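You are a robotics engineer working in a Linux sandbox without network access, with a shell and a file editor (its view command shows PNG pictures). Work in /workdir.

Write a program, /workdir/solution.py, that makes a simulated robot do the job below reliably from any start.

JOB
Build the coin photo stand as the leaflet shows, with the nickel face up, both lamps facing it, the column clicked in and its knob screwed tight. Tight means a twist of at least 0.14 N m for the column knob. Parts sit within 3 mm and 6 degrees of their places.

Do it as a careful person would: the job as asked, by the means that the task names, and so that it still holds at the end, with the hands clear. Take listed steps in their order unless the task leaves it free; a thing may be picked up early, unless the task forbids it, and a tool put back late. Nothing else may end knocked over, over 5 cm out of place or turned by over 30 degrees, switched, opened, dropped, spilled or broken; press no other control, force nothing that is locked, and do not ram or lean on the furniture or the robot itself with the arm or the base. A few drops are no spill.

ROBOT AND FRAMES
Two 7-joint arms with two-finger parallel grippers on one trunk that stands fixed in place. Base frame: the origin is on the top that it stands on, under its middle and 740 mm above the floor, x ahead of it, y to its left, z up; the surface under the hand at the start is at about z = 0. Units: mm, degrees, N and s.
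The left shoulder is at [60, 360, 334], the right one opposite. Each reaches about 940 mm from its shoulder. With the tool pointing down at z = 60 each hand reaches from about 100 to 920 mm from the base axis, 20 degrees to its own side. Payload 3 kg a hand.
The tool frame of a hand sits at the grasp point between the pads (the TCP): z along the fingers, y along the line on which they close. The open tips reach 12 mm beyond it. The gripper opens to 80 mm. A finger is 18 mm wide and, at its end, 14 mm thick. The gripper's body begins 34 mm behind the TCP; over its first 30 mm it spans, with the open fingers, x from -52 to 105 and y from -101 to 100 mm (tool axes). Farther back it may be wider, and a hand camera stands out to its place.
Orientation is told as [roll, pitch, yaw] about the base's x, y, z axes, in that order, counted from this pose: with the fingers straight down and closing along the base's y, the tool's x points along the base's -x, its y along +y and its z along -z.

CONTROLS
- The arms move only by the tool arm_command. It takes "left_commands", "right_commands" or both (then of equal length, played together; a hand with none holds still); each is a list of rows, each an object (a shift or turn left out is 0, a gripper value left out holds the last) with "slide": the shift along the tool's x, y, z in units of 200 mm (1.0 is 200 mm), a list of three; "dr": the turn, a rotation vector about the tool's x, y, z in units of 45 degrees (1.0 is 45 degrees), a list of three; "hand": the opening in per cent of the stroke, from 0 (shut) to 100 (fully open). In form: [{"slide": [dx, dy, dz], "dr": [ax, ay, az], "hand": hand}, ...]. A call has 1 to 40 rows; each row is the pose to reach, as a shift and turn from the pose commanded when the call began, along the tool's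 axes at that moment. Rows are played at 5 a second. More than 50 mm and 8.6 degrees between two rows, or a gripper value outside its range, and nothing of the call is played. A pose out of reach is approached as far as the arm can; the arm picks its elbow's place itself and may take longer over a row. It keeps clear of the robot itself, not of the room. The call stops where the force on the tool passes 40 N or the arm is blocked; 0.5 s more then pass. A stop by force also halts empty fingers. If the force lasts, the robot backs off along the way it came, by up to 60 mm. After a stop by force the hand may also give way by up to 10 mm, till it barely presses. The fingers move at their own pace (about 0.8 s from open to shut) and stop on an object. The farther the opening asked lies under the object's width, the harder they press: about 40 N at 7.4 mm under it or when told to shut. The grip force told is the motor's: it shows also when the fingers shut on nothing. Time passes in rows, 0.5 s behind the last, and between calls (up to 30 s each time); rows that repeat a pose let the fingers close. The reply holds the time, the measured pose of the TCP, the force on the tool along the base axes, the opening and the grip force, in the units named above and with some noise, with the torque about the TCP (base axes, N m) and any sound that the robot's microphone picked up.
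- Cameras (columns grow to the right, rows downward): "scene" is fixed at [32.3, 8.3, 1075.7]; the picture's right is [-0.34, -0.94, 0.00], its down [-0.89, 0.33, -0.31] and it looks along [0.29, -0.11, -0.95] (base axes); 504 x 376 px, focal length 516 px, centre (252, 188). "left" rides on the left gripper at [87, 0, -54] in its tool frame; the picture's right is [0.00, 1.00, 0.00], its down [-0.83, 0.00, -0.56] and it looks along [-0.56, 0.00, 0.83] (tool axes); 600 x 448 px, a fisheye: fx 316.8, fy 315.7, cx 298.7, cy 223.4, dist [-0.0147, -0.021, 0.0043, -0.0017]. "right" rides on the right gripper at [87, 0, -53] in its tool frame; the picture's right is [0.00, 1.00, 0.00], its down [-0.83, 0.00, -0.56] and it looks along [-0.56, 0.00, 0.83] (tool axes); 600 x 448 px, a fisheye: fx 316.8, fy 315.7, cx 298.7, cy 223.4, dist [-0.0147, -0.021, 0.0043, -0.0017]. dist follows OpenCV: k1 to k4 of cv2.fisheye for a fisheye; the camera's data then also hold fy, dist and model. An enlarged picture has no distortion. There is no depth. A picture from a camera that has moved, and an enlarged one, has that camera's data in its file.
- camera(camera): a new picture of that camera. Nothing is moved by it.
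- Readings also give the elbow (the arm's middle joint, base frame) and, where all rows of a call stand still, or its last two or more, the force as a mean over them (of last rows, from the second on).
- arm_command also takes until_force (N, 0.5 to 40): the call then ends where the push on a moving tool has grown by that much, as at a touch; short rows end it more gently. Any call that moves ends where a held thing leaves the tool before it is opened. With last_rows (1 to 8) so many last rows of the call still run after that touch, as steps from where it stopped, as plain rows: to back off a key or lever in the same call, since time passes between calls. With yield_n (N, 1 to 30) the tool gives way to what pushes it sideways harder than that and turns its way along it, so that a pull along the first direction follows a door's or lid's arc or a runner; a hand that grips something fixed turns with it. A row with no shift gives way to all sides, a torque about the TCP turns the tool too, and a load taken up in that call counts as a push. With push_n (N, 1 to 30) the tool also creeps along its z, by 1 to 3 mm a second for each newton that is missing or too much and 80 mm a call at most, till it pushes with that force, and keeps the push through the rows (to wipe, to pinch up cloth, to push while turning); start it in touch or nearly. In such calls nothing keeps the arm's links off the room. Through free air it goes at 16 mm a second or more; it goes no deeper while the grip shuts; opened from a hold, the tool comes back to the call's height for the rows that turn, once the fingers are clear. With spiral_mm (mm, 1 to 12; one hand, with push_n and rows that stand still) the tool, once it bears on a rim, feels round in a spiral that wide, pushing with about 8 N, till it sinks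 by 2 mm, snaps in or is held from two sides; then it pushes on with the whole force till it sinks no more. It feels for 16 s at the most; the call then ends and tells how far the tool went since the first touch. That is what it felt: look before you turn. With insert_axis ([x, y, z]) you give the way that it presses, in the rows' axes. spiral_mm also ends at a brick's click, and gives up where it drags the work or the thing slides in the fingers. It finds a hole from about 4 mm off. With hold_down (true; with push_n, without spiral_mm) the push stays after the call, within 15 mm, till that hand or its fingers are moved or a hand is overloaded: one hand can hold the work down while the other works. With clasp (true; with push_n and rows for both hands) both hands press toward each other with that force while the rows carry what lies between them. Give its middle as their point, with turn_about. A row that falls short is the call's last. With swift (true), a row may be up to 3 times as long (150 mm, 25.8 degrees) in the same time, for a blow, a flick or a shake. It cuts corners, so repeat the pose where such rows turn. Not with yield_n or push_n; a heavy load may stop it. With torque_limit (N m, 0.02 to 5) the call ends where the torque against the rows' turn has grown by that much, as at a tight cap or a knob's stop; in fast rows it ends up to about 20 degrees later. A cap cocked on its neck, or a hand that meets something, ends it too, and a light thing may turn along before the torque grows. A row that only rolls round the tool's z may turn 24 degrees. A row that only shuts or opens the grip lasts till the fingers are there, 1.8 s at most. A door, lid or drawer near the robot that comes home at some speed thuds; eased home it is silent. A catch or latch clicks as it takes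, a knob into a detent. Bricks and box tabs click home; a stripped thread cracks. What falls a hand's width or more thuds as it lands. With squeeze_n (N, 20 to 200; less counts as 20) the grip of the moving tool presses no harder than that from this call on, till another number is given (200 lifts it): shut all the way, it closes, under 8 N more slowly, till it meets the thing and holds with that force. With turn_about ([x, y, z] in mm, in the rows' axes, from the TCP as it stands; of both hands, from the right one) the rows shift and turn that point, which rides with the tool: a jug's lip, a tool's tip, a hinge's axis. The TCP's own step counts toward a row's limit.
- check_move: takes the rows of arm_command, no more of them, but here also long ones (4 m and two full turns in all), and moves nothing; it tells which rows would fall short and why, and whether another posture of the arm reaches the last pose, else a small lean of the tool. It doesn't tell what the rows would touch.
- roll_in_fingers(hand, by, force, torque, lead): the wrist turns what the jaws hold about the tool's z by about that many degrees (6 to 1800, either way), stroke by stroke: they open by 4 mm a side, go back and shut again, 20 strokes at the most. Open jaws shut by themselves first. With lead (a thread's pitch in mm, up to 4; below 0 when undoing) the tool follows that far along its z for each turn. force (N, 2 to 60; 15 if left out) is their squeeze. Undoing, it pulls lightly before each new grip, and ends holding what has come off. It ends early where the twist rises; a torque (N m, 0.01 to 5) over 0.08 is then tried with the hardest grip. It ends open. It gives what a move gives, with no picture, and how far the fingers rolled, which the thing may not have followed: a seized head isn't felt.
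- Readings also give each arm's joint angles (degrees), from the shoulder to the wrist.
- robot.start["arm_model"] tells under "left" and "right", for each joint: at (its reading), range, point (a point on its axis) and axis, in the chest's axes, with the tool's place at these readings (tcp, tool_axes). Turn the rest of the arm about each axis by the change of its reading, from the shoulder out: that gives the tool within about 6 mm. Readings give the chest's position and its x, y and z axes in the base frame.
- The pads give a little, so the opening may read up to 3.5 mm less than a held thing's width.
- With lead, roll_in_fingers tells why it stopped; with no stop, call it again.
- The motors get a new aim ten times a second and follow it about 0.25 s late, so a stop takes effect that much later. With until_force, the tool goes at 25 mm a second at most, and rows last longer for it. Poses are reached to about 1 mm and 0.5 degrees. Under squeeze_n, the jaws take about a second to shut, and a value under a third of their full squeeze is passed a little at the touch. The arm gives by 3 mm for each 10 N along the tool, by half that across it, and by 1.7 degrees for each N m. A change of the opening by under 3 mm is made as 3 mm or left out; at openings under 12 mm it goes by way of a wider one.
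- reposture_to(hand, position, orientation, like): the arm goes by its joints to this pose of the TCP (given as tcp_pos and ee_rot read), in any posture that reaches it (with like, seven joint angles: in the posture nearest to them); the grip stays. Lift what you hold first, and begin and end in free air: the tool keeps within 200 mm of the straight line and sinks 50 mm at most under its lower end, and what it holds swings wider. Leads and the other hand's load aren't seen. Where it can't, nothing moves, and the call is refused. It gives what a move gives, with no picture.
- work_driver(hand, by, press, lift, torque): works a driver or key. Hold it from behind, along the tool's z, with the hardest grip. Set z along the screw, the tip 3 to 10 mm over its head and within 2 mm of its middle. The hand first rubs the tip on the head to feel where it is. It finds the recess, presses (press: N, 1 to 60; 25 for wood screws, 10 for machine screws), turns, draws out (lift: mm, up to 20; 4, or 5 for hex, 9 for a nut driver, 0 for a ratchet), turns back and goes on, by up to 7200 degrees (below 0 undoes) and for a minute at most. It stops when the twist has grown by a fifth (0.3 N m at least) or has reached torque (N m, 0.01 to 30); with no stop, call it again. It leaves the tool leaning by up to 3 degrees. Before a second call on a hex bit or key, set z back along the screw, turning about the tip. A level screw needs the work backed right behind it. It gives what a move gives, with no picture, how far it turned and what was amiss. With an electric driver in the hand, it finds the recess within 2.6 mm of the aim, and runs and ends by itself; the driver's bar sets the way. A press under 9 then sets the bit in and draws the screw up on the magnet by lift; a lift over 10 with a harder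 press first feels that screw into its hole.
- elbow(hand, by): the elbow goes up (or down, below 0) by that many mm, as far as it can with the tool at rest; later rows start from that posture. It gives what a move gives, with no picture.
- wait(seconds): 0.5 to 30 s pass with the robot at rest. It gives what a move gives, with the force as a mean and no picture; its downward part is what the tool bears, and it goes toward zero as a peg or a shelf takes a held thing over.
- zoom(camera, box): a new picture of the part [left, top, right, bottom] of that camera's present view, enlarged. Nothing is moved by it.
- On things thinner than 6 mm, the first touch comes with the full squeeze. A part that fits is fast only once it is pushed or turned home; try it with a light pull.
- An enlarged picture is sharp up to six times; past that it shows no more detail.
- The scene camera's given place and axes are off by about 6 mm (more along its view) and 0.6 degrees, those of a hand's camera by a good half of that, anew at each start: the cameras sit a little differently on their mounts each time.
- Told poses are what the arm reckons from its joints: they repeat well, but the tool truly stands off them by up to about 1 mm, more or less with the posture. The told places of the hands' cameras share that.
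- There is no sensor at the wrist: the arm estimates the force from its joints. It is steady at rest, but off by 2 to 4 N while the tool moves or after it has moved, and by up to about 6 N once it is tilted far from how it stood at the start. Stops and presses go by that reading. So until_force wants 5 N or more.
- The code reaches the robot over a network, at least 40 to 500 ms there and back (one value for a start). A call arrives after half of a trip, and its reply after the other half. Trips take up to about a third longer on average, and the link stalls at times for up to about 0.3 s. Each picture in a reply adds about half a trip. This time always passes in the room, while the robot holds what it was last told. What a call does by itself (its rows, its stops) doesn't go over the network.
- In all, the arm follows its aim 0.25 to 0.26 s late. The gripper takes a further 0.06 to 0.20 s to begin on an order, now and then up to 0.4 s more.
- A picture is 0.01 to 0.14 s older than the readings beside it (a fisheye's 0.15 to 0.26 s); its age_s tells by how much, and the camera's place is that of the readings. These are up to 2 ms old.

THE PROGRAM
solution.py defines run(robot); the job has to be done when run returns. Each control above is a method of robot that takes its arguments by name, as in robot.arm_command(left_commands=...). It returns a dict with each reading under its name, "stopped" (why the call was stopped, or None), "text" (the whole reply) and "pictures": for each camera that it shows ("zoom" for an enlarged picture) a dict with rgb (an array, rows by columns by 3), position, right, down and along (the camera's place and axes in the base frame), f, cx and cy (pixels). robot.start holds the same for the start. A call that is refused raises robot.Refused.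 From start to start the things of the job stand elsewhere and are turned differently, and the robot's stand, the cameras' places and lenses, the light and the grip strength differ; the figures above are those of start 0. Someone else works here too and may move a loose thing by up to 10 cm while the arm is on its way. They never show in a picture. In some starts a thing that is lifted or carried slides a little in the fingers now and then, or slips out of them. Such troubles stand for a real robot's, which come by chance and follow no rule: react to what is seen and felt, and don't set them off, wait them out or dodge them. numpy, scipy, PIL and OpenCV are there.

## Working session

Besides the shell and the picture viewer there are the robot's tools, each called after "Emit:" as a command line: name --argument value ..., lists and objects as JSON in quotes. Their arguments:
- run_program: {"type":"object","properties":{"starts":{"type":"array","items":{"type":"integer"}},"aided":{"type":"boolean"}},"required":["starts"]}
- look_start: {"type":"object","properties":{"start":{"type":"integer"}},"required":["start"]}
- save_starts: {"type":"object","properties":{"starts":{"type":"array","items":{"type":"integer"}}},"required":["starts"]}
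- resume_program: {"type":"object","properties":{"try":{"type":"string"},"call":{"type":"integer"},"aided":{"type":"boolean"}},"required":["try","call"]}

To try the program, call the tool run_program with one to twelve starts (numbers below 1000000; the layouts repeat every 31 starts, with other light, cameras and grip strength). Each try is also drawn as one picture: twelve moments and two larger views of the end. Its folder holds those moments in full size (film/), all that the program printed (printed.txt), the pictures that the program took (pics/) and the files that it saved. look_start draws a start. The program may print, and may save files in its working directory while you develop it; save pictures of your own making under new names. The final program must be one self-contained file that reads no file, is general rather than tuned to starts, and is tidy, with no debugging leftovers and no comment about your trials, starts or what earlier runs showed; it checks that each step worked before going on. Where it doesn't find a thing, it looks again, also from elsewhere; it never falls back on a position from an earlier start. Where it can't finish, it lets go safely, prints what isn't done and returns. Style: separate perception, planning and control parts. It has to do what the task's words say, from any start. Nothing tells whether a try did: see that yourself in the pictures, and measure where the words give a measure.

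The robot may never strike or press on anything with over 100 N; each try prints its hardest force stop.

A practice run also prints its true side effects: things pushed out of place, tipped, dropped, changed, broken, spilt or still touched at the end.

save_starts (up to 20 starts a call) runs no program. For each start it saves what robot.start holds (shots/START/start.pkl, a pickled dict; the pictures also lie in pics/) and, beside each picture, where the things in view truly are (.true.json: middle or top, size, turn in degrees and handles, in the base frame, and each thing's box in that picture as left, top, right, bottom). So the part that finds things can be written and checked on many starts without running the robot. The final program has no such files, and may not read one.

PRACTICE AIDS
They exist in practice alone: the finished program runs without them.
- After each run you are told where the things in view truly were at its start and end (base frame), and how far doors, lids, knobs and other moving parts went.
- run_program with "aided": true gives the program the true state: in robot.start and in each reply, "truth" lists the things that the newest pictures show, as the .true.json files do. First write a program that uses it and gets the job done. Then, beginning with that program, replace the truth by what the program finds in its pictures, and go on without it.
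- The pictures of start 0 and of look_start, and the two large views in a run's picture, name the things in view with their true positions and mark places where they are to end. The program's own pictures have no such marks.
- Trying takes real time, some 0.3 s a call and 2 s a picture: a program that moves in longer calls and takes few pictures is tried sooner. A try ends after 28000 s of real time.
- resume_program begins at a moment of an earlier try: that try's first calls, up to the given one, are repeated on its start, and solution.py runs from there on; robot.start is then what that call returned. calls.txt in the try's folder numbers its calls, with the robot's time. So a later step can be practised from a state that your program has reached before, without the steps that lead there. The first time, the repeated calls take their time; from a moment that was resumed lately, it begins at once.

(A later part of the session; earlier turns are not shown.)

```bash
cd /workdir; cat src/i_task.py
```

```text
# ======================================================================================
# Control: looking round
# ======================================================================================

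CLEAR_HEIGHT = 330.0
# Places of the left tool (x, y, yaw, pitch) from which its camera overlooks the table.
SURVEYS = (((393, 430, 0, 20), (484, 300, 0, 33), (350, 170, 0, 17), (452, 30, 0, 28)),
           ((330, 400, -40, 5), (520, 380, -60, 15), (480, 150, -120, 10), (300, 60, -60, 10)))
SEARCH_ORDER = (BASE, LEAFLET, STAGE_BOARD, CAMERA_BOARD, ARM, SPACER, STAGE, COLUMN, CAMERA, TUBE, CAPSULE,
                KNOB, LAMP)


def note(*words):
    pass


def detail(thing):
    return thing.centre, thing.shape.radius + 8


class Scout:
    """Moves the hands' cameras about and keeps the model of the world up to date."""

    def __init__(self, robot):
        self.world = World()
        self.arms = {side: Arm(robot, side, self.world) for side in SIDES}
        self.arm = self.arms["left"]

    def use(self, side):
        """Makes one arm the working arm; the other gets out of its way."""
        for arm in self.arms.values():
            if arm.side != side:
                arm.park()
        self.arm = self.arms[side]
        return self.arm

    def survey(self, stations):
        """Views of the whole table from above."""
        views = []
        for side in sorted(SIDES, key=lambda side: side != self.arm.side):
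            arm, sign = self.use(side), SIDES[side]
            for x, y, yaw, pitch in stations:
                tool = shift(x, sign * y, 318) @ turn(Z, sign * yaw) @ turn(Y, pitch) @ DOWN
                posture = best_posture(side, tool, [], self.world.obstacles(side), arm.posture)[0]
                if posture is not None:
                    arm.travel(tool, posture)
                    views += arm.look()
        return views

    def view(self, thing, earlier, details=1):
        """Views of a thing from a good place that differs from the earlier ones."""
        arm = self.arm
        for tool, posture in plan_look(self.world, arm.side, arm.posture, thing, earlier):
            with suppress(NoWay):
                arm.travel(tool, posture)
                return arm.look(*[detail(thing)] * details)
        return []

    def missing(self):
        return [kind for kind in SEARCH_ORDER if self.world.count(kind) < max(1, STEPS.count(kind))]

    def search(self, views, hints=()):
        """Looks in some views for all things whose place isn't known."""
        world = self.world
        for kind in self.missing() if views else ():
            wanted = max(1, STEPS.count(kind)) - world.count(kind)
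            for score, thing in find(kind, views, world.things, wanted, hints):
                note("found", kind.name, score, thing.centre, thing.pose[:3, 2])
                world.add(thing)

    def explore(self):
        """Finds all things, and how the cameras sit on their mounts."""
        world = self.world
        for arm in self.arms.values():
            arm.go(raised(arm.tool, max(0, CLEAR_HEIGHT - arm.tool[2, 3])))
        views = []
        for stations in SURVEYS:
            views += self.survey(stations)
            if not world.count(BASE):
                world.things = [thing for _, thing in find(BASE, views, [])]
                for base in world.things:
                    calibrate(base, views, (8, 5, 3, 2, 1.2, 0.8))
            self.search(views)
            if not self.missing():
                break
        if not world.count(BASE) or not world.count(LEAFLET):
            raise Setback("the stand's base or the leaflet can't be found")
        world.wall, world.unexplored = find_wall(views), [LOW_LAYER] * bool(self.missing())
        base = world.the(BASE)
        for side in sorted(SIDES, key=lambda side: side != self.arm.side):
            self.use(side)
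            close = []
            for _ in range(3):
                close += self.view(base, close)
            views += close
        calibrate(base, views, (2, 1.2, 0.8, 0.5, 0.35), world.blockers(base))
        self.search(views)
        world.unexplored = []
        for part in world.loose_parts():
            part.views = best_views(part.kind, part.centre, views, 6)
            measure(part, part.views, world.blockers(part))
            orient(part, views, world.blockers(part))

    def track_base(self, views):
        """Follows the base if it has been nudged; raises if neither it nor a part on it shows at its place."""
        world, base = self.world, self.world.the(BASE)
        trial = base.at(base.pose)
        support = measure_base(trial, views, world.blockers(base))
        note("base", support, pose_to_twist(inverse(base.pose) @ trial.pose))
        if support > 0.45:
            world.move_base(trial.pose)
        elif not any(support_in_place(part, views, world.blockers(part)) > 0.55
                     for part in world.parts() if part.seat is not None):
            raise Misplaced(base)

    def check_others(self, views, known):
        """Raises if a wide view shows that some other part has been moved."""
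        for part in self.world.movable_parts():
            if part is not known and has_left(part, views[:1], self.world.blockers(part)):
                if part.seat is not None:
                    self.track_base(views[:1])
                raise Misplaced(part)

    def search_seats(self, lost):
        """Looks for a lost part in and over the seats that it was near."""
        world, kind = self.world, lost.kind
        for seat in world.free_seats(kind) if world.count(BASE) else ():
            goal, views = Thing(kind, world.seat_pose(seat)), []
            if kind in self.missing() and length((goal.centre - lost.centre)[:2]) < 110:
                for _ in range(2):
                    views += self.view(goal, views)
                part = find_at_seat(kind, goal.pose, views, world.blockers())
                if part:
                    world.add(part)
                    if is_home(part, goal.pose) and kind not in FASTENED:
                        part.pose, part.seat = goal.pose, seat

    def find_again(self, lost=None):
        """Looks for what is missing: first round where it was last seen, then all over the table."""
        world, views = self.world, []
        world.forget(lost)
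        self.arm.rise(240)
        world.unexplored = [LOW_LAYER]
        if lost:
            self.search_seats(lost)
        for stations in (None, *SURVEYS)[not lost:]:
            if not self.missing():
                break
            if stations:
                views += self.survey(stations)
            for _ in range(0 if stations else 3):
                views += self.view(Thing(SURROUNDINGS, pose(lost.centre * (1, 1, 0))), views, 0)
            for part in world.loose_parts():
                if has_left(part, views, world.blockers(part)):
                    world.forget(part)
            self.search(views, [lost.centre] if lost else [])
        world.unexplored = []


# ======================================================================================
# Control: the job
# ======================================================================================

HOVER = 9.0
SEATED = 1.5
GENTLE = 14.0
FIRM = 36.0
KNOB_TORQUE, KNOB_LEAD = 0.26, 1.0
NUDGES = [0 * X, *(1.1 * turn(Z, heading)[:3, 0] for heading in (0, 180, 60, 240, 120, 300))]
ATTEMPTS = 12


class Builder(Scout):
    """Carries out the leaflet's steps."""

    def __init__(self, robot):
        super().__init__(robot)
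        self.grasp = None       # the grasp that the hand is at or on its way to
        self.lost = None        # a thing that was found missing from its place

    def build(self):
        """Works till the stand is seen complete; raises if a step fails too often."""
        self.explore()
        attempts = Counter()
        while attempts[steps := self.world.undone()] < ATTEMPTS:
            note("==", steps[0].name if steps else "review", attempts[steps])
            try:
                self.withdraw()
                if KNOB not in steps and not self.world.clicked:
                    self.refasten_column()
                self.find_what_is_needed()
                if not self.world.undone():
                    return self.review()
                self.advance(attempts[steps])
            except Misplaced as error:
                note("SETBACK", error)
                self.lost = error.thing
            except (Setback, self.arm.robot.Refused) as error:
                note("SETBACK", error)
                if self.grasp:
                    self.world.failures.append((self.grasp, np.inf if isinstance(error, NoWay) else 4))
            attempts[steps] += 1
        raise Setback("a step failed too often")

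    def find_what_is_needed(self):
        world, lost = self.world, self.lost
        self.grasp = self.lost = None
        if lost or not world.count(BASE) or world.undone() and not world.next_parts():
            self.find_again(lost)
        if not world.count(BASE) or world.undone() and not world.next_parts():
            raise Setback("a part can't be found")

    def review(self):
        """Looks once more at the parts that stand free on the base."""
        for part in self.world.parts():
            if part.kind in (TUBE, LAMP):
                self.confirm(part, self.view(part, []))

    def refasten_column(self):
        """Takes the column by its knob and clicks it in again after its catch has come undone."""
        knob, hold = self.world.the(KNOB), usual_holds(KNOB)[0]
        self.grasp = pick = next(iter(picks(self.world, knob, hold, EITHER)), None)
        if pick is None:
            raise Setback("the knob is out of reach")
        arm = self.use(pick.side)
        arm.open(pick.opening)
        arm.travel(raised(pick.tool, APPROACH), pick.posture)
        arm.move(raised(pick.tool, 1.5), SLOW, until_force=10)
        if LOOSEN:
            arm.screw(-LOOSEN, 1, -KNOB_LEAD)
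        arm.command([{"hand": 0}] * 4, squeeze_n=KNOB.squeeze)
        self.click_in()
        tight = self.tighten()
        arm.go(raised(arm.tool, APPROACH), SLOW)
        if not self.world.clicked or not tight:
            raise Setback("the column doesn't click in")

    def advance(self, attempt):
        """Takes the next part to its seat or nearer to it; if it is shut in, moves its neighbour instead."""
        parts = self.world.next_parts()
        part, needed = parts[attempt // 3 % len(parts)], max(0.3, 0.48 - 0.05 * attempt)
        transfer = self.fetch(part, plan_transfer, needed)
        if transfer is None:
            neighbour = in_the_way(self.world, part)
            transfer = neighbour and self.fetch(neighbour, plan_moving, needed)
        if transfer is None:
            raise Setback(f"there is no way to grasp the {part.kind.name}")
        if isinstance(transfer, Handover):
            self.hand_over(transfer)
        else:
            self.deliver(transfer)

    def withdraw(self):
        """Sets down what the hand still holds and lifts the hand off the work."""
        arm, part = self.arm, self.arm.held
        if part:
            if spare_room(arm.tool[None], arm.opening, arm.load, self.world.obstacles(arm.side, part)).min() < 15:
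                arm.move(raised(arm.tool, 25 + self.world.depth(part)), SLOW)
            self.check_hold()
            transfer = plan_putting_away(self.world, part, arm.side, Hold(0, arm.width + 1, inverse(arm.hold)))
            if transfer is None:
                raise Setback(f"there is no place for the {part.kind.name}")
            self.deliver(transfer)
        if arm.opening < 8:
            arm.open(30)
        if spare_room(arm.tool[None], arm.opening, None, self.world.obstacles(arm.side)).min() < 12:
            arm.move(pose(40 * way_out(arm.tool)) @ arm.tool, SLOW)

    def inspect(self, part, views, needed):
        """Refines a part's pose with new views, if they show that it is still there."""
        blockers = self.world.blockers(part)
        trial = part.at(part.pose)
        support = measure(trial, views, blockers)
        note("inspect", support, trial.centre - part.centre)
        if support < needed or length(trial.centre - part.centre) > 8:
            raise Misplaced(part)
        self.check_others(views, part)
        if length(trial.centre - part.centre) > 3:
            part.pose, part.views = trial.pose, []
        part.views = views + part.views[:4]
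        measure(part, part.views, blockers)

    def examine(self, part, needed):
        """Looks at a part from near; from two sides unless it lies flat."""
        seen = []
        for index in range(2):
            views = self.view(part, seen) if index == 0 or not is_flat(part) else []
            if views:
                self.inspect(part, views, needed)
                seen += views
        orient(part, part.views, self.world.blockers(part))

    def fetch(self, part, planner, needed):
        """Takes a part up; returns the transfer that is planned for it, or None if there is none."""
        def plan(method, cost_of_change):
            unroll(part)
            return method(self.world, part, {side: cost_of_change * (side != self.arm.side) for side in SIDES})

        draft = plan(plan_usual, 1.5)
        self.use(draft.pick.side if draft
                 else max(SIDES, key=lambda side: len(plan_look(self.world, side, PARKED, part))))
        self.examine(part, needed)
        transfer = plan(planner, 5)
        if transfer:
            note("plan", part.centre, part.pose[:3, 2], transfer.pick.side, angle_between(transfer.pick.tool[:3, 2], -Z), *(["HANDOVER"] if isinstance(transfer, Handover) else [transfer.cost, angle_between(transfer.place.tool[:3, 2], -Z), "seat" if transfer.seat is not None else transfer.goal[:3, 3]]))
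            self.pick_up(part, transfer.pick, transfer.hold, needed)
        return transfer

    def pick_up(self, part, pick, hold, needed):
        arm, self.grasp = self.use(pick.side), pick
        approach, depth = inverse(part.pose) @ pick.tool, self.world.depth(part)
        arm.open(pick.opening)
        arm.travel(pose(APPROACH * way_out(pick.tool)) @ pick.tool, pick.posture)
        self.inspect(part, arm.look(detail(part)), needed)
        tool = part.pose @ approach
        arm.go(pose((APPROACH - 5) * way_out(tool)) @ tool, SLOW)
        arm.move(tool, SLOW, until_force=10)
        if apart(arm.tool, tool) > 3:
            raise Setback("the fingers met something")
        try:
            arm.take(part, hold.width, tool @ inverse(hold.tool))
        except Setback:
            arm.open(pick.opening + 6)
            raise
        part.views = []
        if depth and not arm.move(raised(arm.commanded, depth), SLOW, until_force=12):
            arm.open(pick.opening)
            raise Setback(f"the {part.kind.name} is stuck in its seat")
        for pace in (SLOW, FAST):
            with suppress(NoWay):
                arm.go(raised(arm.commanded, 30), pace)

    def hand_over(self, plan):
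        """Passes the held part to the other hand, which becomes the working one."""
        giver, taker, part, self.grasp = self.arm, self.arms[plan.take.side], self.arm.held, plan.pick
        giver.travel(plan.give.tool, plan.give.posture)
        self.check_hold()
        tool, leaver = part.pose @ plan.new_hold.tool, taker
        taker.open(plan.take.opening)
        taker.travel(tool @ shift(z=-HANDS_APART), plan.take.posture)
        try:
            taker.go(tool @ shift(z=-45))
            if not taker.move(tool, SLOW, until_force=10) or apart(taker.tool, tool) > 4:
                raise Setback("the hands can't meet")
            taker.take(part, plan.new_hold.width, part.pose)
            self.arm, leaver = taker, giver
        finally:
            leaver.open((plan.give if leaver is giver else plan.take).opening)
            leaver.move(leaver.tool @ shift(z=-40), SLOW)
            leaver.move(leaver.tool @ shift(z=40 - HANDS_APART))
            leaver.park()

    def check_hold(self):
        """Measures how the part sits in the fingers; returns the views."""
        arm, part = self.arm, self.arm.held
        views = arm.look((part.pose[:3, 3], length(part.shape.high[:2]) + 14), detail(part))
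        before = arm.hold
        support = measure_held(part, arm.tool, views, self.world.blockers(part))
        arm.hold = inverse(arm.tool) @ part.pose
        note("held", support, pose_to_twist(arm.hold @ inverse(before)))
        return views

    def aim(self, transfer):
        """Measures the held part and its seat in the same views; returns the part's goal."""
        world, part, views = self.world, self.arm.held, self.check_hold()
        if transfer.seat is None:
            return transfer.goal
        self.track_base(views)
        self.check_others(views, part)
        seat = world.seat_pose(transfer.seat)
        if part.kind is CAMERA:
            guide = world.the(ARM)
            support = fit_pose(guide, views, (2, 1.2, 0.7, 0.45), guide.pose, (1.5, 1.5, 0.3, 0.3, 0.3, 2), world.blockers(guide))
            note("guide", support, pose_to_twist(inverse(world.seat_pose(guide.seat)) @ guide.pose))
            seat[:2, 3] = (guide.pose @ inverse(guide.seat) @ transfer.seat)[:2, 3]
        return min((seat @ twin for twin in part.kind.twins), key=lambda goal: np.abs(goal - transfer.goal)[:3, :3].sum())

    def line_up(self, goal, height):
        """Brings the held part to a height over its goal; returns the tool's pose that would bring it home."""
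        arm, part = self.arm, self.arm.held
        arm.go(raised(goal, height) @ inverse(arm.hold), SLOW)
        miss = (goal[:3, 3] - part.pose[:3, 3]) * (1, 1, 0)
        note("miss", miss)
        return pose(miss * (np.abs(miss) > 0.6)) @ goal @ inverse(arm.hold)

    def lower(self, goal, entry):
        """Lowers the held part onto or into its goal till it meets something."""
        arm, home = self.arm, self.line_up(goal, entry + 5)
        if arm.move(raised(home, entry - 12 if entry > 7 else -7), CREEP, until_force=9) and entry > 7:
            arm.move(raised(home, -7), 4, until_force=11)
        note("down", pose_to_twist(inverse(goal) @ arm.held.pose))

    def ease_in(self, goal):
        """Feels for the way home without a push; returns whether the held part got there."""
        arm, part, kind = self.arm, self.arm.held, self.arm.held.kind
        for nudge in NUDGES:
            if not arm.feel(raised(self.line_up(pose(nudge) @ goal, kind.entry + 4), kind.drop)):
                self.check_hold()
            note("down", pose_to_twist(inverse(goal) @ part.pose))
            if part.pose[2, 3] - goal[2, 3] < kind.drop + SEATED:
                return True
        return False

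    def insert(self, transfer):
        """Brings the held part home; returns its goal, or None if it doesn't go in."""
        arm, part, kind = self.arm, self.arm.held, self.arm.held.kind

        def gap():
            return part.pose[2, 3] - goal[2, 3] - kind.thread

        goal = self.aim(transfer)
        arm.go(raised(goal, kind.entry + HOVER) @ inverse(arm.hold), SLOW)
        goal, stalls = self.aim(transfer), 0
        if kind.drop:
            return goal if self.ease_in(goal) else None
        self.lower(goal, kind.entry)
        while gap() > SEATED and stalls < 2:
            before = gap()
            if stalls and before > max(SEATED + 1, kind.entry - kind.thread - 4):
                arm.press(GENTLE, 8, spiral_mm=3)
            else:
                arm.press(kind.push if stalls else GENTLE, 8 + int(before / 3))
            self.check_hold()
            stalls = 0 if gap() < before - 1.5 else stalls + 1
            note("gap", pose_to_twist(inverse(goal) @ part.pose))
        if kind is COLUMN and (gap() < 6 or self.world.clicked):
            return goal if self.click_in() else None
        return goal if gap() < SEATED + 1 else None

    def click_in(self):
        """Pushes the column home; returns whether it was heard to click."""
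        arm, world = self.arm, self.world
        for _ in range(2):
            if not world.clicked:
                arm.press(COLUMN.push, 8)
        if not world.clicked:
            arm.move(raised(arm.tool, -20), CREEP, until_force=FIRM)
        return world.clicked

    def tighten(self):
        """Screws the knob down; returns whether it got tight."""
        arm = self.arm
        lowest = arm.tool[2, 3] - KNOB.thread - 4
        for _ in range(8):
            arm.screw(1800, KNOB_TORQUE, KNOB_LEAD)
            if "torque asked for" in arm.text or arm.tool[2, 3] < lowest:
                break
        return "torque asked for" in arm.text

    def confirm(self, part, views):
        """Raises unless a part is seen in its seat; before that, it looks from other sides."""
        for look_again in (True, True, False):
            seen = find_at_seat(part.kind, part.pose, views, self.world.blockers(part))
            if seen and is_home(seen, part.pose):
                return self.check_others(views, part)
            views = views + (self.view(part, views) if look_again else [])
        raise Misplaced(part)

    def deliver(self, transfer):
        """Carries the held part to its seat or to a place to set it down, and lets it go there."""
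        arm, part, self.grasp = self.arm, self.arm.held, transfer.place
        entry = part.kind.entry if transfer.seat is not None else 0
        like = posture_near(arm.side, raised(transfer.place.tool, entry + 28), transfer.place.posture)
        arm.travel(raised(transfer.goal, entry + 28) @ inverse(arm.hold), like)
        if transfer.seat is None:
            goal = self.aim(transfer)
            self.lower(goal, 0)
        else:
            for _ in range(3):
                goal = self.insert(transfer)
                if goal is not None:
                    break
                arm.go(raised(arm.tool, transfer.goal[2, 3] + entry + 22 - part.pose[2, 3]), SLOW)
            else:
                raise Setback(f"the {part.kind.name} doesn't go in")
        tight = part.kind is not KNOB or transfer.seat is None or self.tighten()
        arm.open(transfer.place.opening)
        part.pose = settled(part.at(goal)) if transfer.seat is None else goal
        if tight and transfer.seat is not None:
            part.seat, self.world.failures = transfer.seat, []
        arm.go(pose(25 * way_out(arm.tool)) @ arm.tool, SLOW)
        arm.go(pose(30 * way_out(arm.tool)) @ arm.commanded)
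        if part.seat is not None and part.kind not in FASTENED:
            self.confirm(part, arm.look(detail(part)))


def run(robot):
    builder = Builder(robot)
    try:
        builder.build()
        print("The stand is built.")
    except Exception as error:
        undone = [kind.name for kind in builder.world.undone()] or ["the last check"]
        print(f"Stopped: {error}. Not done: {', '.join(undone)}.")
        note("FAILED", _tb.format_exc())
        with suppress(Exception):
            builder.withdraw()
    with suppress(Setback, robot.Refused):
        builder.arm.park()
```

```bash
cd /workdir; sed -n 1,330p src/g_plan.py
```

```text
# ======================================================================================
# Planning: free space, grasps and routes
# ======================================================================================

NEAR = 25.0
EITHER = dict.fromkeys(SIDES, 0)        # the arms that may be used, each with its cost
APPROACH = 30.0
HANDS_APART = 170.0     # from where a hand comes to take a part from the other
# The room above the table that may be taken by anything, and by a loose part.
HIGH_LAYER, LOW_LAYER = (Body(Shape([Prism(400, 900, 0, height, 530)]), np.eye(4)) for height in (268, 160))


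@lru_cache
def hand_points(opening):
    """Points on the hand in the tool frame, and the room that each should keep."""
    parts = ((fingers(opening), 6, 0.0), (PALM, 11, 1.5), (WRIST, 20, 8))
    points = [np.concatenate([np.concatenate([solid.surface(step), solid.rims()]) for solid in shape.solids])
              for shape, step, _ in parts]
    return np.concatenate(points), np.concatenate([np.full(len(some), room)
                                                   for some, (_, _, room) in zip(points, parts)])


def way_out(tool):
    """The direction, as near to upward as can be, in which open fingers leave a part."""
    return unit(Z - tool[2, 1] * tool[:3, 1])


def raised(tool, height):
    return shift(z=height) @ tool


class Hold(NamedTuple):
    """A way to hold a part, with the tool's pose in the part's frame."""
    cost: float
    width: float
    tool: np.ndarray


class Grasp(NamedTuple):
    """An arm at the place where it takes a part or lets it go."""
    side: str
    tool: np.ndarray
    posture: np.ndarray
    opening: float
    cost: float


class Transfer(NamedTuple):
    """Taking a part up and bringing it to a goal, which is a seat or a place to set it down."""
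    pick: Grasp | None
    place: Grasp
    hold: Hold
    goal: np.ndarray
    seat: np.ndarray | None
    cost: float


class Handover(NamedTuple):
    """Taking a part up and passing it to the other hand, which takes it from its top."""
    pick: Grasp
    hold: Hold
    give: Grasp
    take: Grasp
    new_hold: Hold


class World:
    """What stands where, and how much room that leaves."""

    def __init__(self):
        self.things = []
        self.postures = {side: PARKED for side in SIDES}
        self.wall = NEAREST_WALL
        self.unexplored = [HIGH_LAYER]
        self.clicked = False        # whether the column was last heard to click in
        self.failures = []          # the grasps that failed in the present step, each with its penalty

    def the(self, kind):
        return next(thing for thing in self.things if thing.kind is kind)

    def count(self, kind):
        return sum(thing.kind is kind for thing in self.things)

    def parts(self):
        return [thing for thing in self.things if thing.kind.seats]

    def loose_parts(self):
        return [part for part in self.parts() if part.seat is None]

    def movable_parts(self):
        return [part for part in self.parts() if part.seat is None or part.kind not in FASTENED]

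    def next_parts(self):
        """The loose parts that would do for the next step."""
        return [part for part in self.loose_parts() if part.kind in self.undone()[:1]]

    def undone(self):
        """The steps whose parts are not in their seats."""
        seated = [part.kind for part in self.parts() if part.seat is not None]
        return tuple(kind for index, kind in enumerate(STEPS) if STEPS[:index + 1].count(kind) > seated.count(kind))

    def free_seats(self, kind):
        return [seat for seat in kind.seats if not any(thing.seat is seat for thing in self.things)]

    def forget(self, thing):
        self.things = [other for other in self.things if other is not thing]

    def add(self, thing):
        self.things.append(thing)
        if thing.kind is BASE:
            for part in self.things:
                if part.seat is not None:
                    part.pose = thing.pose @ part.seat

    def move_base(self, place):
        """Gives the base a new pose; the parts on it go along."""
        base = self.the(BASE)
        motion = place @ inverse(base.pose)
        for thing in self.things:
            if thing is base or thing.seat is not None:
                thing.pose = motion @ thing.pose

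    def doubt(self, grasp):
        """The cost of a grasp for being like others that have failed."""
        return sum(penalty for failed, penalty in self.failures
                   if failed.side == grasp.side and apart(failed.tool, grasp.tool) < 12)

    def blockers(self, *ignore):
        return [thing.bulk for thing in self.things if thing not in ignore]

    def obstacles(self, side, *ignore, parked=True):
        other = opposite(side)
        arm = arm_body(other, tuple(PARKED if parked else self.postures[other]))
        return [*room_bodies(self.wall), *self.unexplored, arm, *self.blockers(*ignore)]

    def seat_pose(self, seat):
        return self.the(BASE).pose @ seat

    def depth(self, part):
        """How far a loose part reaches down into one of its seats."""
        offsets = [part.pose[:3, 3] - self.seat_pose(seat)[:3, 3] for seat in part.kind.seats]
        return max([0] + [part.kind.entry - z for x, y, z in offsets if np.hypot(x, y) < 6])


@lru_cache
def room_bodies(wall):
    """The table, the walls, the shelf and the robot's fixed parts."""
    prisms = [Prism(2000, 2000, -200, 0), Prism(200, 2000, 0, 2000, 970), Prism(200, 2000, 715, 2000, 700),
              Prism(2000, 200, 0, 2000, 0, wall - 200), *ROBOT_FEET.shape.solids]
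    return [Body(Shape([prism]), np.eye(4)) for prism in prisms]


@lru_cache
def arm_body(side, posture):
    tools, balls = forward(side, posture)
    centres, radii = [*balls[0], transform(tools[0], -60 * Z)], [*BALL_RADII, 115]
    return Body(Shape([Prism(radius, None, z - radius, z + radius, x, y)
                       for (x, y, z), radius in zip(centres, radii)]), np.eye(4))


def gaps(points, rooms, obstacles):
    """For each obstacle and each set of points, the least spare room, up to NEAR."""
    spare = np.full((len(obstacles), len(points)), NEAR)
    reach = rooms.max() + NEAR
    low, high = points.min((0, 1)) - reach, points.max((0, 1)) + reach
    for row, body in zip(spare, obstacles):
        corners = transform(body.pose, body.shape.vertices)
        first, last = corners.min(0), corners.max(0)
        if np.all(first < high) and np.all(last > low):
            near = (points > first - reach) & (points < last + reach)
            sets, members = np.nonzero(near[..., 0] & near[..., 1] & near[..., 2])
            np.minimum.at(row, sets, body.distance(points[sets, members]) - rooms[members])
    return spare


def nearness(room):
    return 3 * np.maximum(0, 1 - room / 9) ** 2


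def crowding(tools, opening, obstacles):
    """The cost of the hand's nearness to obstacles at these tool poses; infinite where it touches."""
    points, rooms = hand_points(round(opening))
    spare = gaps(np.array([transform(tool, points) for tool in tools]), rooms, obstacles).min(1)
    return np.inf if spare.min() < 0 else nearness(spare).sum()


def arm_room(side, postures, obstacles):
    """The least room round an arm's links in each posture."""
    return gaps(forward(side, postures)[1], BALL_RADII, obstacles).min(0)


def best_posture(side, tool, ends, obstacles, start=None):
    """The best posture at a tool pose from which the arm also gets to the poses `ends`, and its cost."""
    found = postures_for(side, tool)
    costs = strain(found) + (0 if start is None else np.abs(found - start).max(1) / 90)
    order = np.argsort(costs)[:60:2]
    if len(order) == 0:
        return None, np.inf
    for index in order[arm_room(side, found[order], obstacles) > 18][:6]:
        others = [posture_near(side, end, found[index]) for end in ends]
        if all(other is not None and np.abs(other - found[index]).max() < 45
               and arm_room(side, other, obstacles) > 10 for other in others):
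            return found[index], costs[index] + strain(np.array([found[index], *others])).max() / 2
    return None, np.inf


def points_down(tool):
    return tool[2, 2] < -0.2 and abs(tool[2, 1]) < 0.6


def tilt_cost(tools):
    return (angle_between(tools[..., :3, 2], -Z) / 35) ** 2


def grasps_at(tool, width, rise, obstacles, sides):
    """For each arm that can, the grasp at a tool pose which it can enter and leave from above."""
    if not points_down(tool):
        return []
    sweep = [pose(step * way_out(tool)) @ tool for step in (0, 15, 35, 65)]
    cost, opening = np.inf, width
    for spare, extra in ((13, 0), (7, 1.5)):
        if cost > 2 + extra:
            cost, opening = min((cost, opening),
                                (extra + crowding(sweep, width + spare, obstacles[sides[0]]), width + spare))
    if cost == np.inf:
        return []
    found = [(side, *best_posture(side, tool, [raised(tool, rise)], obstacles[side])) for side in sides]
    return [Grasp(side, tool, posture, opening, cost + tilt_cost(tool) + effort) for side, posture, effort in found
            if posture is not None]


def contact(kind, grip, tool):
    """The points, one for each square mm, at which a finger's pad bears on a part."""
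    pad = transform(tool, PAD + grip.width / 2 * Y)
    touched = pad[kind.shape.distance(pad) < 0.7]
    slips_off = kind.round and not (np.any(touched[:, 0] > 3) and np.any(touched[:, 0] < -3))
    return touched[:0] if slips_off else touched


@lru_cache
def usual_holds(kind):
    """The holds that suit the fitting of a kind of part, the best first."""
    found = []
    for grip in kind.grips:
        for tilt in grip.tilts:
            for back in (0, 5, 10, 14) if abs(tilt) >= 30 else (0,):
                tool = pose(grip.point) @ turn(Z, grip.heading) @ DOWN @ turn(Y, tilt) @ shift(z=-back)
                if len(contact(kind, grip, tool)) >= 36:
                    seen_end_on = angle_between(tool[:3, :3] @ CAMERA_MOUNT[:3, 3], Z) < 10
                    cost = grip.cost + min(abs(tilt), 30) / 6 + back / 5 + 3 * seen_end_on
                    found.append(Hold(cost, grip.width, tool))
    return sorted(found, key=lambda hold: hold.cost)


@lru_cache
def all_holds(kind):
    """Holds all over a kind of part; they cost more the less they touch and the further off its middle."""
    found = []
    for grip in {grip.heading: grip for grip in kind.grips}.values():
        frame = turn(Z, grip.heading)
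        corners = transform(inverse(frame), kind.shape.vertices)
        xs, zs = (spread(corners[:, axis].min(), corners[:, axis].max(), np.ptp(corners[:, axis]) / 7) for axis in (0, 2))
        for x, z, tilt in itertools.product(xs, zs, range(0, 360, 15)):
            tool = frame @ shift(x, 0, z) @ turn(Y, tilt) @ shift(z=-PAD[:, 2].max())
            touched = contact(kind, grip, tool)
            if len(touched) >= 32:
                lever = length(cross(touched.mean(0) - kind.shape.centre, tool[:3, 1]))
                found.append(Hold(200 / len(touched) + lever / 12, grip.width, tool))
    return found


def approaches(part, hold):
    """The tool poses, with their costs, that lead to a hold. Closing fingers right a leaning part a little."""
    rolls = (0,) if is_flat(part, 4) else (0, 10, -10)
    tools = [(place @ hold.tool @ about(8 * Z, turn(X, roll)), abs(roll) / 4)
             for roll in rolls for place in same_poses(part)]
    return [(tool, cost) for tool, cost in tools if points_down(tool)]


def holds_with_room(world, part):
    """Of all holds of a part, those for which the hand has room, the best first."""
    obstacles, found = world.obstacles("left"), []
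    for hold in all_holds(part.kind):
        with suppress(ValueError):
            tools, costs = map(np.array, zip(*approaches(part, hold)))
            room = spare_room(tools, hold.width + 7, None, obstacles).min(0)
            found.append((hold.cost + (costs + tilt_cost(tools) + nearness(room))[room > 0].min(), hold))
    return [hold for _, hold in sorted(found, key=lambda entry: entry[0])]


def picks(world, part, hold, sides):
    """For each arm that can, its best grasp of a part in a given hold; the best first."""
    obstacles = {side: world.obstacles(side) for side in sides}
    found = sorted((grasp._replace(cost=grasp.cost + cost + sides[grasp.side] + world.doubt(grasp))
                    for tool, cost in approaches(part, hold)
                    for grasp in grasps_at(tool, hold.width, 90, obstacles, list(sides))), key=lambda grasp: grasp.cost)
    return [grasp for index, grasp in enumerate(found)
            if grasp.cost < np.inf and all(grasp.side != better.side for better in found[:index])]


def best_place(world, part, goals, hold, side, rise):
    """The best grasp for letting a part go at one of the goals, and that goal."""
    others = world.obstacles(side, part)
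    found = [(grasp._replace(cost=grasp.cost + world.doubt(grasp)), goal) for goal in goals
             for grasp in grasps_at(goal @ hold.tool, hold.width, rise, {side: [*others, Body(part.shape, goal)]}, [side])]
    return min(found, key=lambda entry: entry[0].cost, default=(None, None))


def plan_fitting(world, part, sides, limit):
    """The best transfer of a part straight to a free seat, if one costs less than the limit."""
    kind, best = part.kind, None
    for hold in usual_holds(kind):
        camera_below = hold.tool[2, 0] < -0.6
        if hold.cost >= limit or camera_below or kind is KNOB and hold.tool[2, 2] > -0.999:
            continue
        for pick in picks(world, part, hold, sides):
            for seat in world.free_seats(kind) if hold.cost + pick.cost < limit else ():
                goals = [world.seat_pose(seat) @ twin for twin in kind.twins]
                place, goal = best_place(world, part, goals, hold, pick.side, kind.entry + 45)
                if place and hold.cost + pick.cost + place.cost < limit:
                    limit = hold.cost + pick.cost + place.cost
                    best = Transfer(pick, place, hold, goal, seat, limit)
    return best


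def free_spots(world, part):
    """Places on the table or on a board where a part may be set down, the best first."""
    grid = np.array([(x, y, 0.0) for x in range(170, 620, 20) for y in range(-520, 340, 20)])
```

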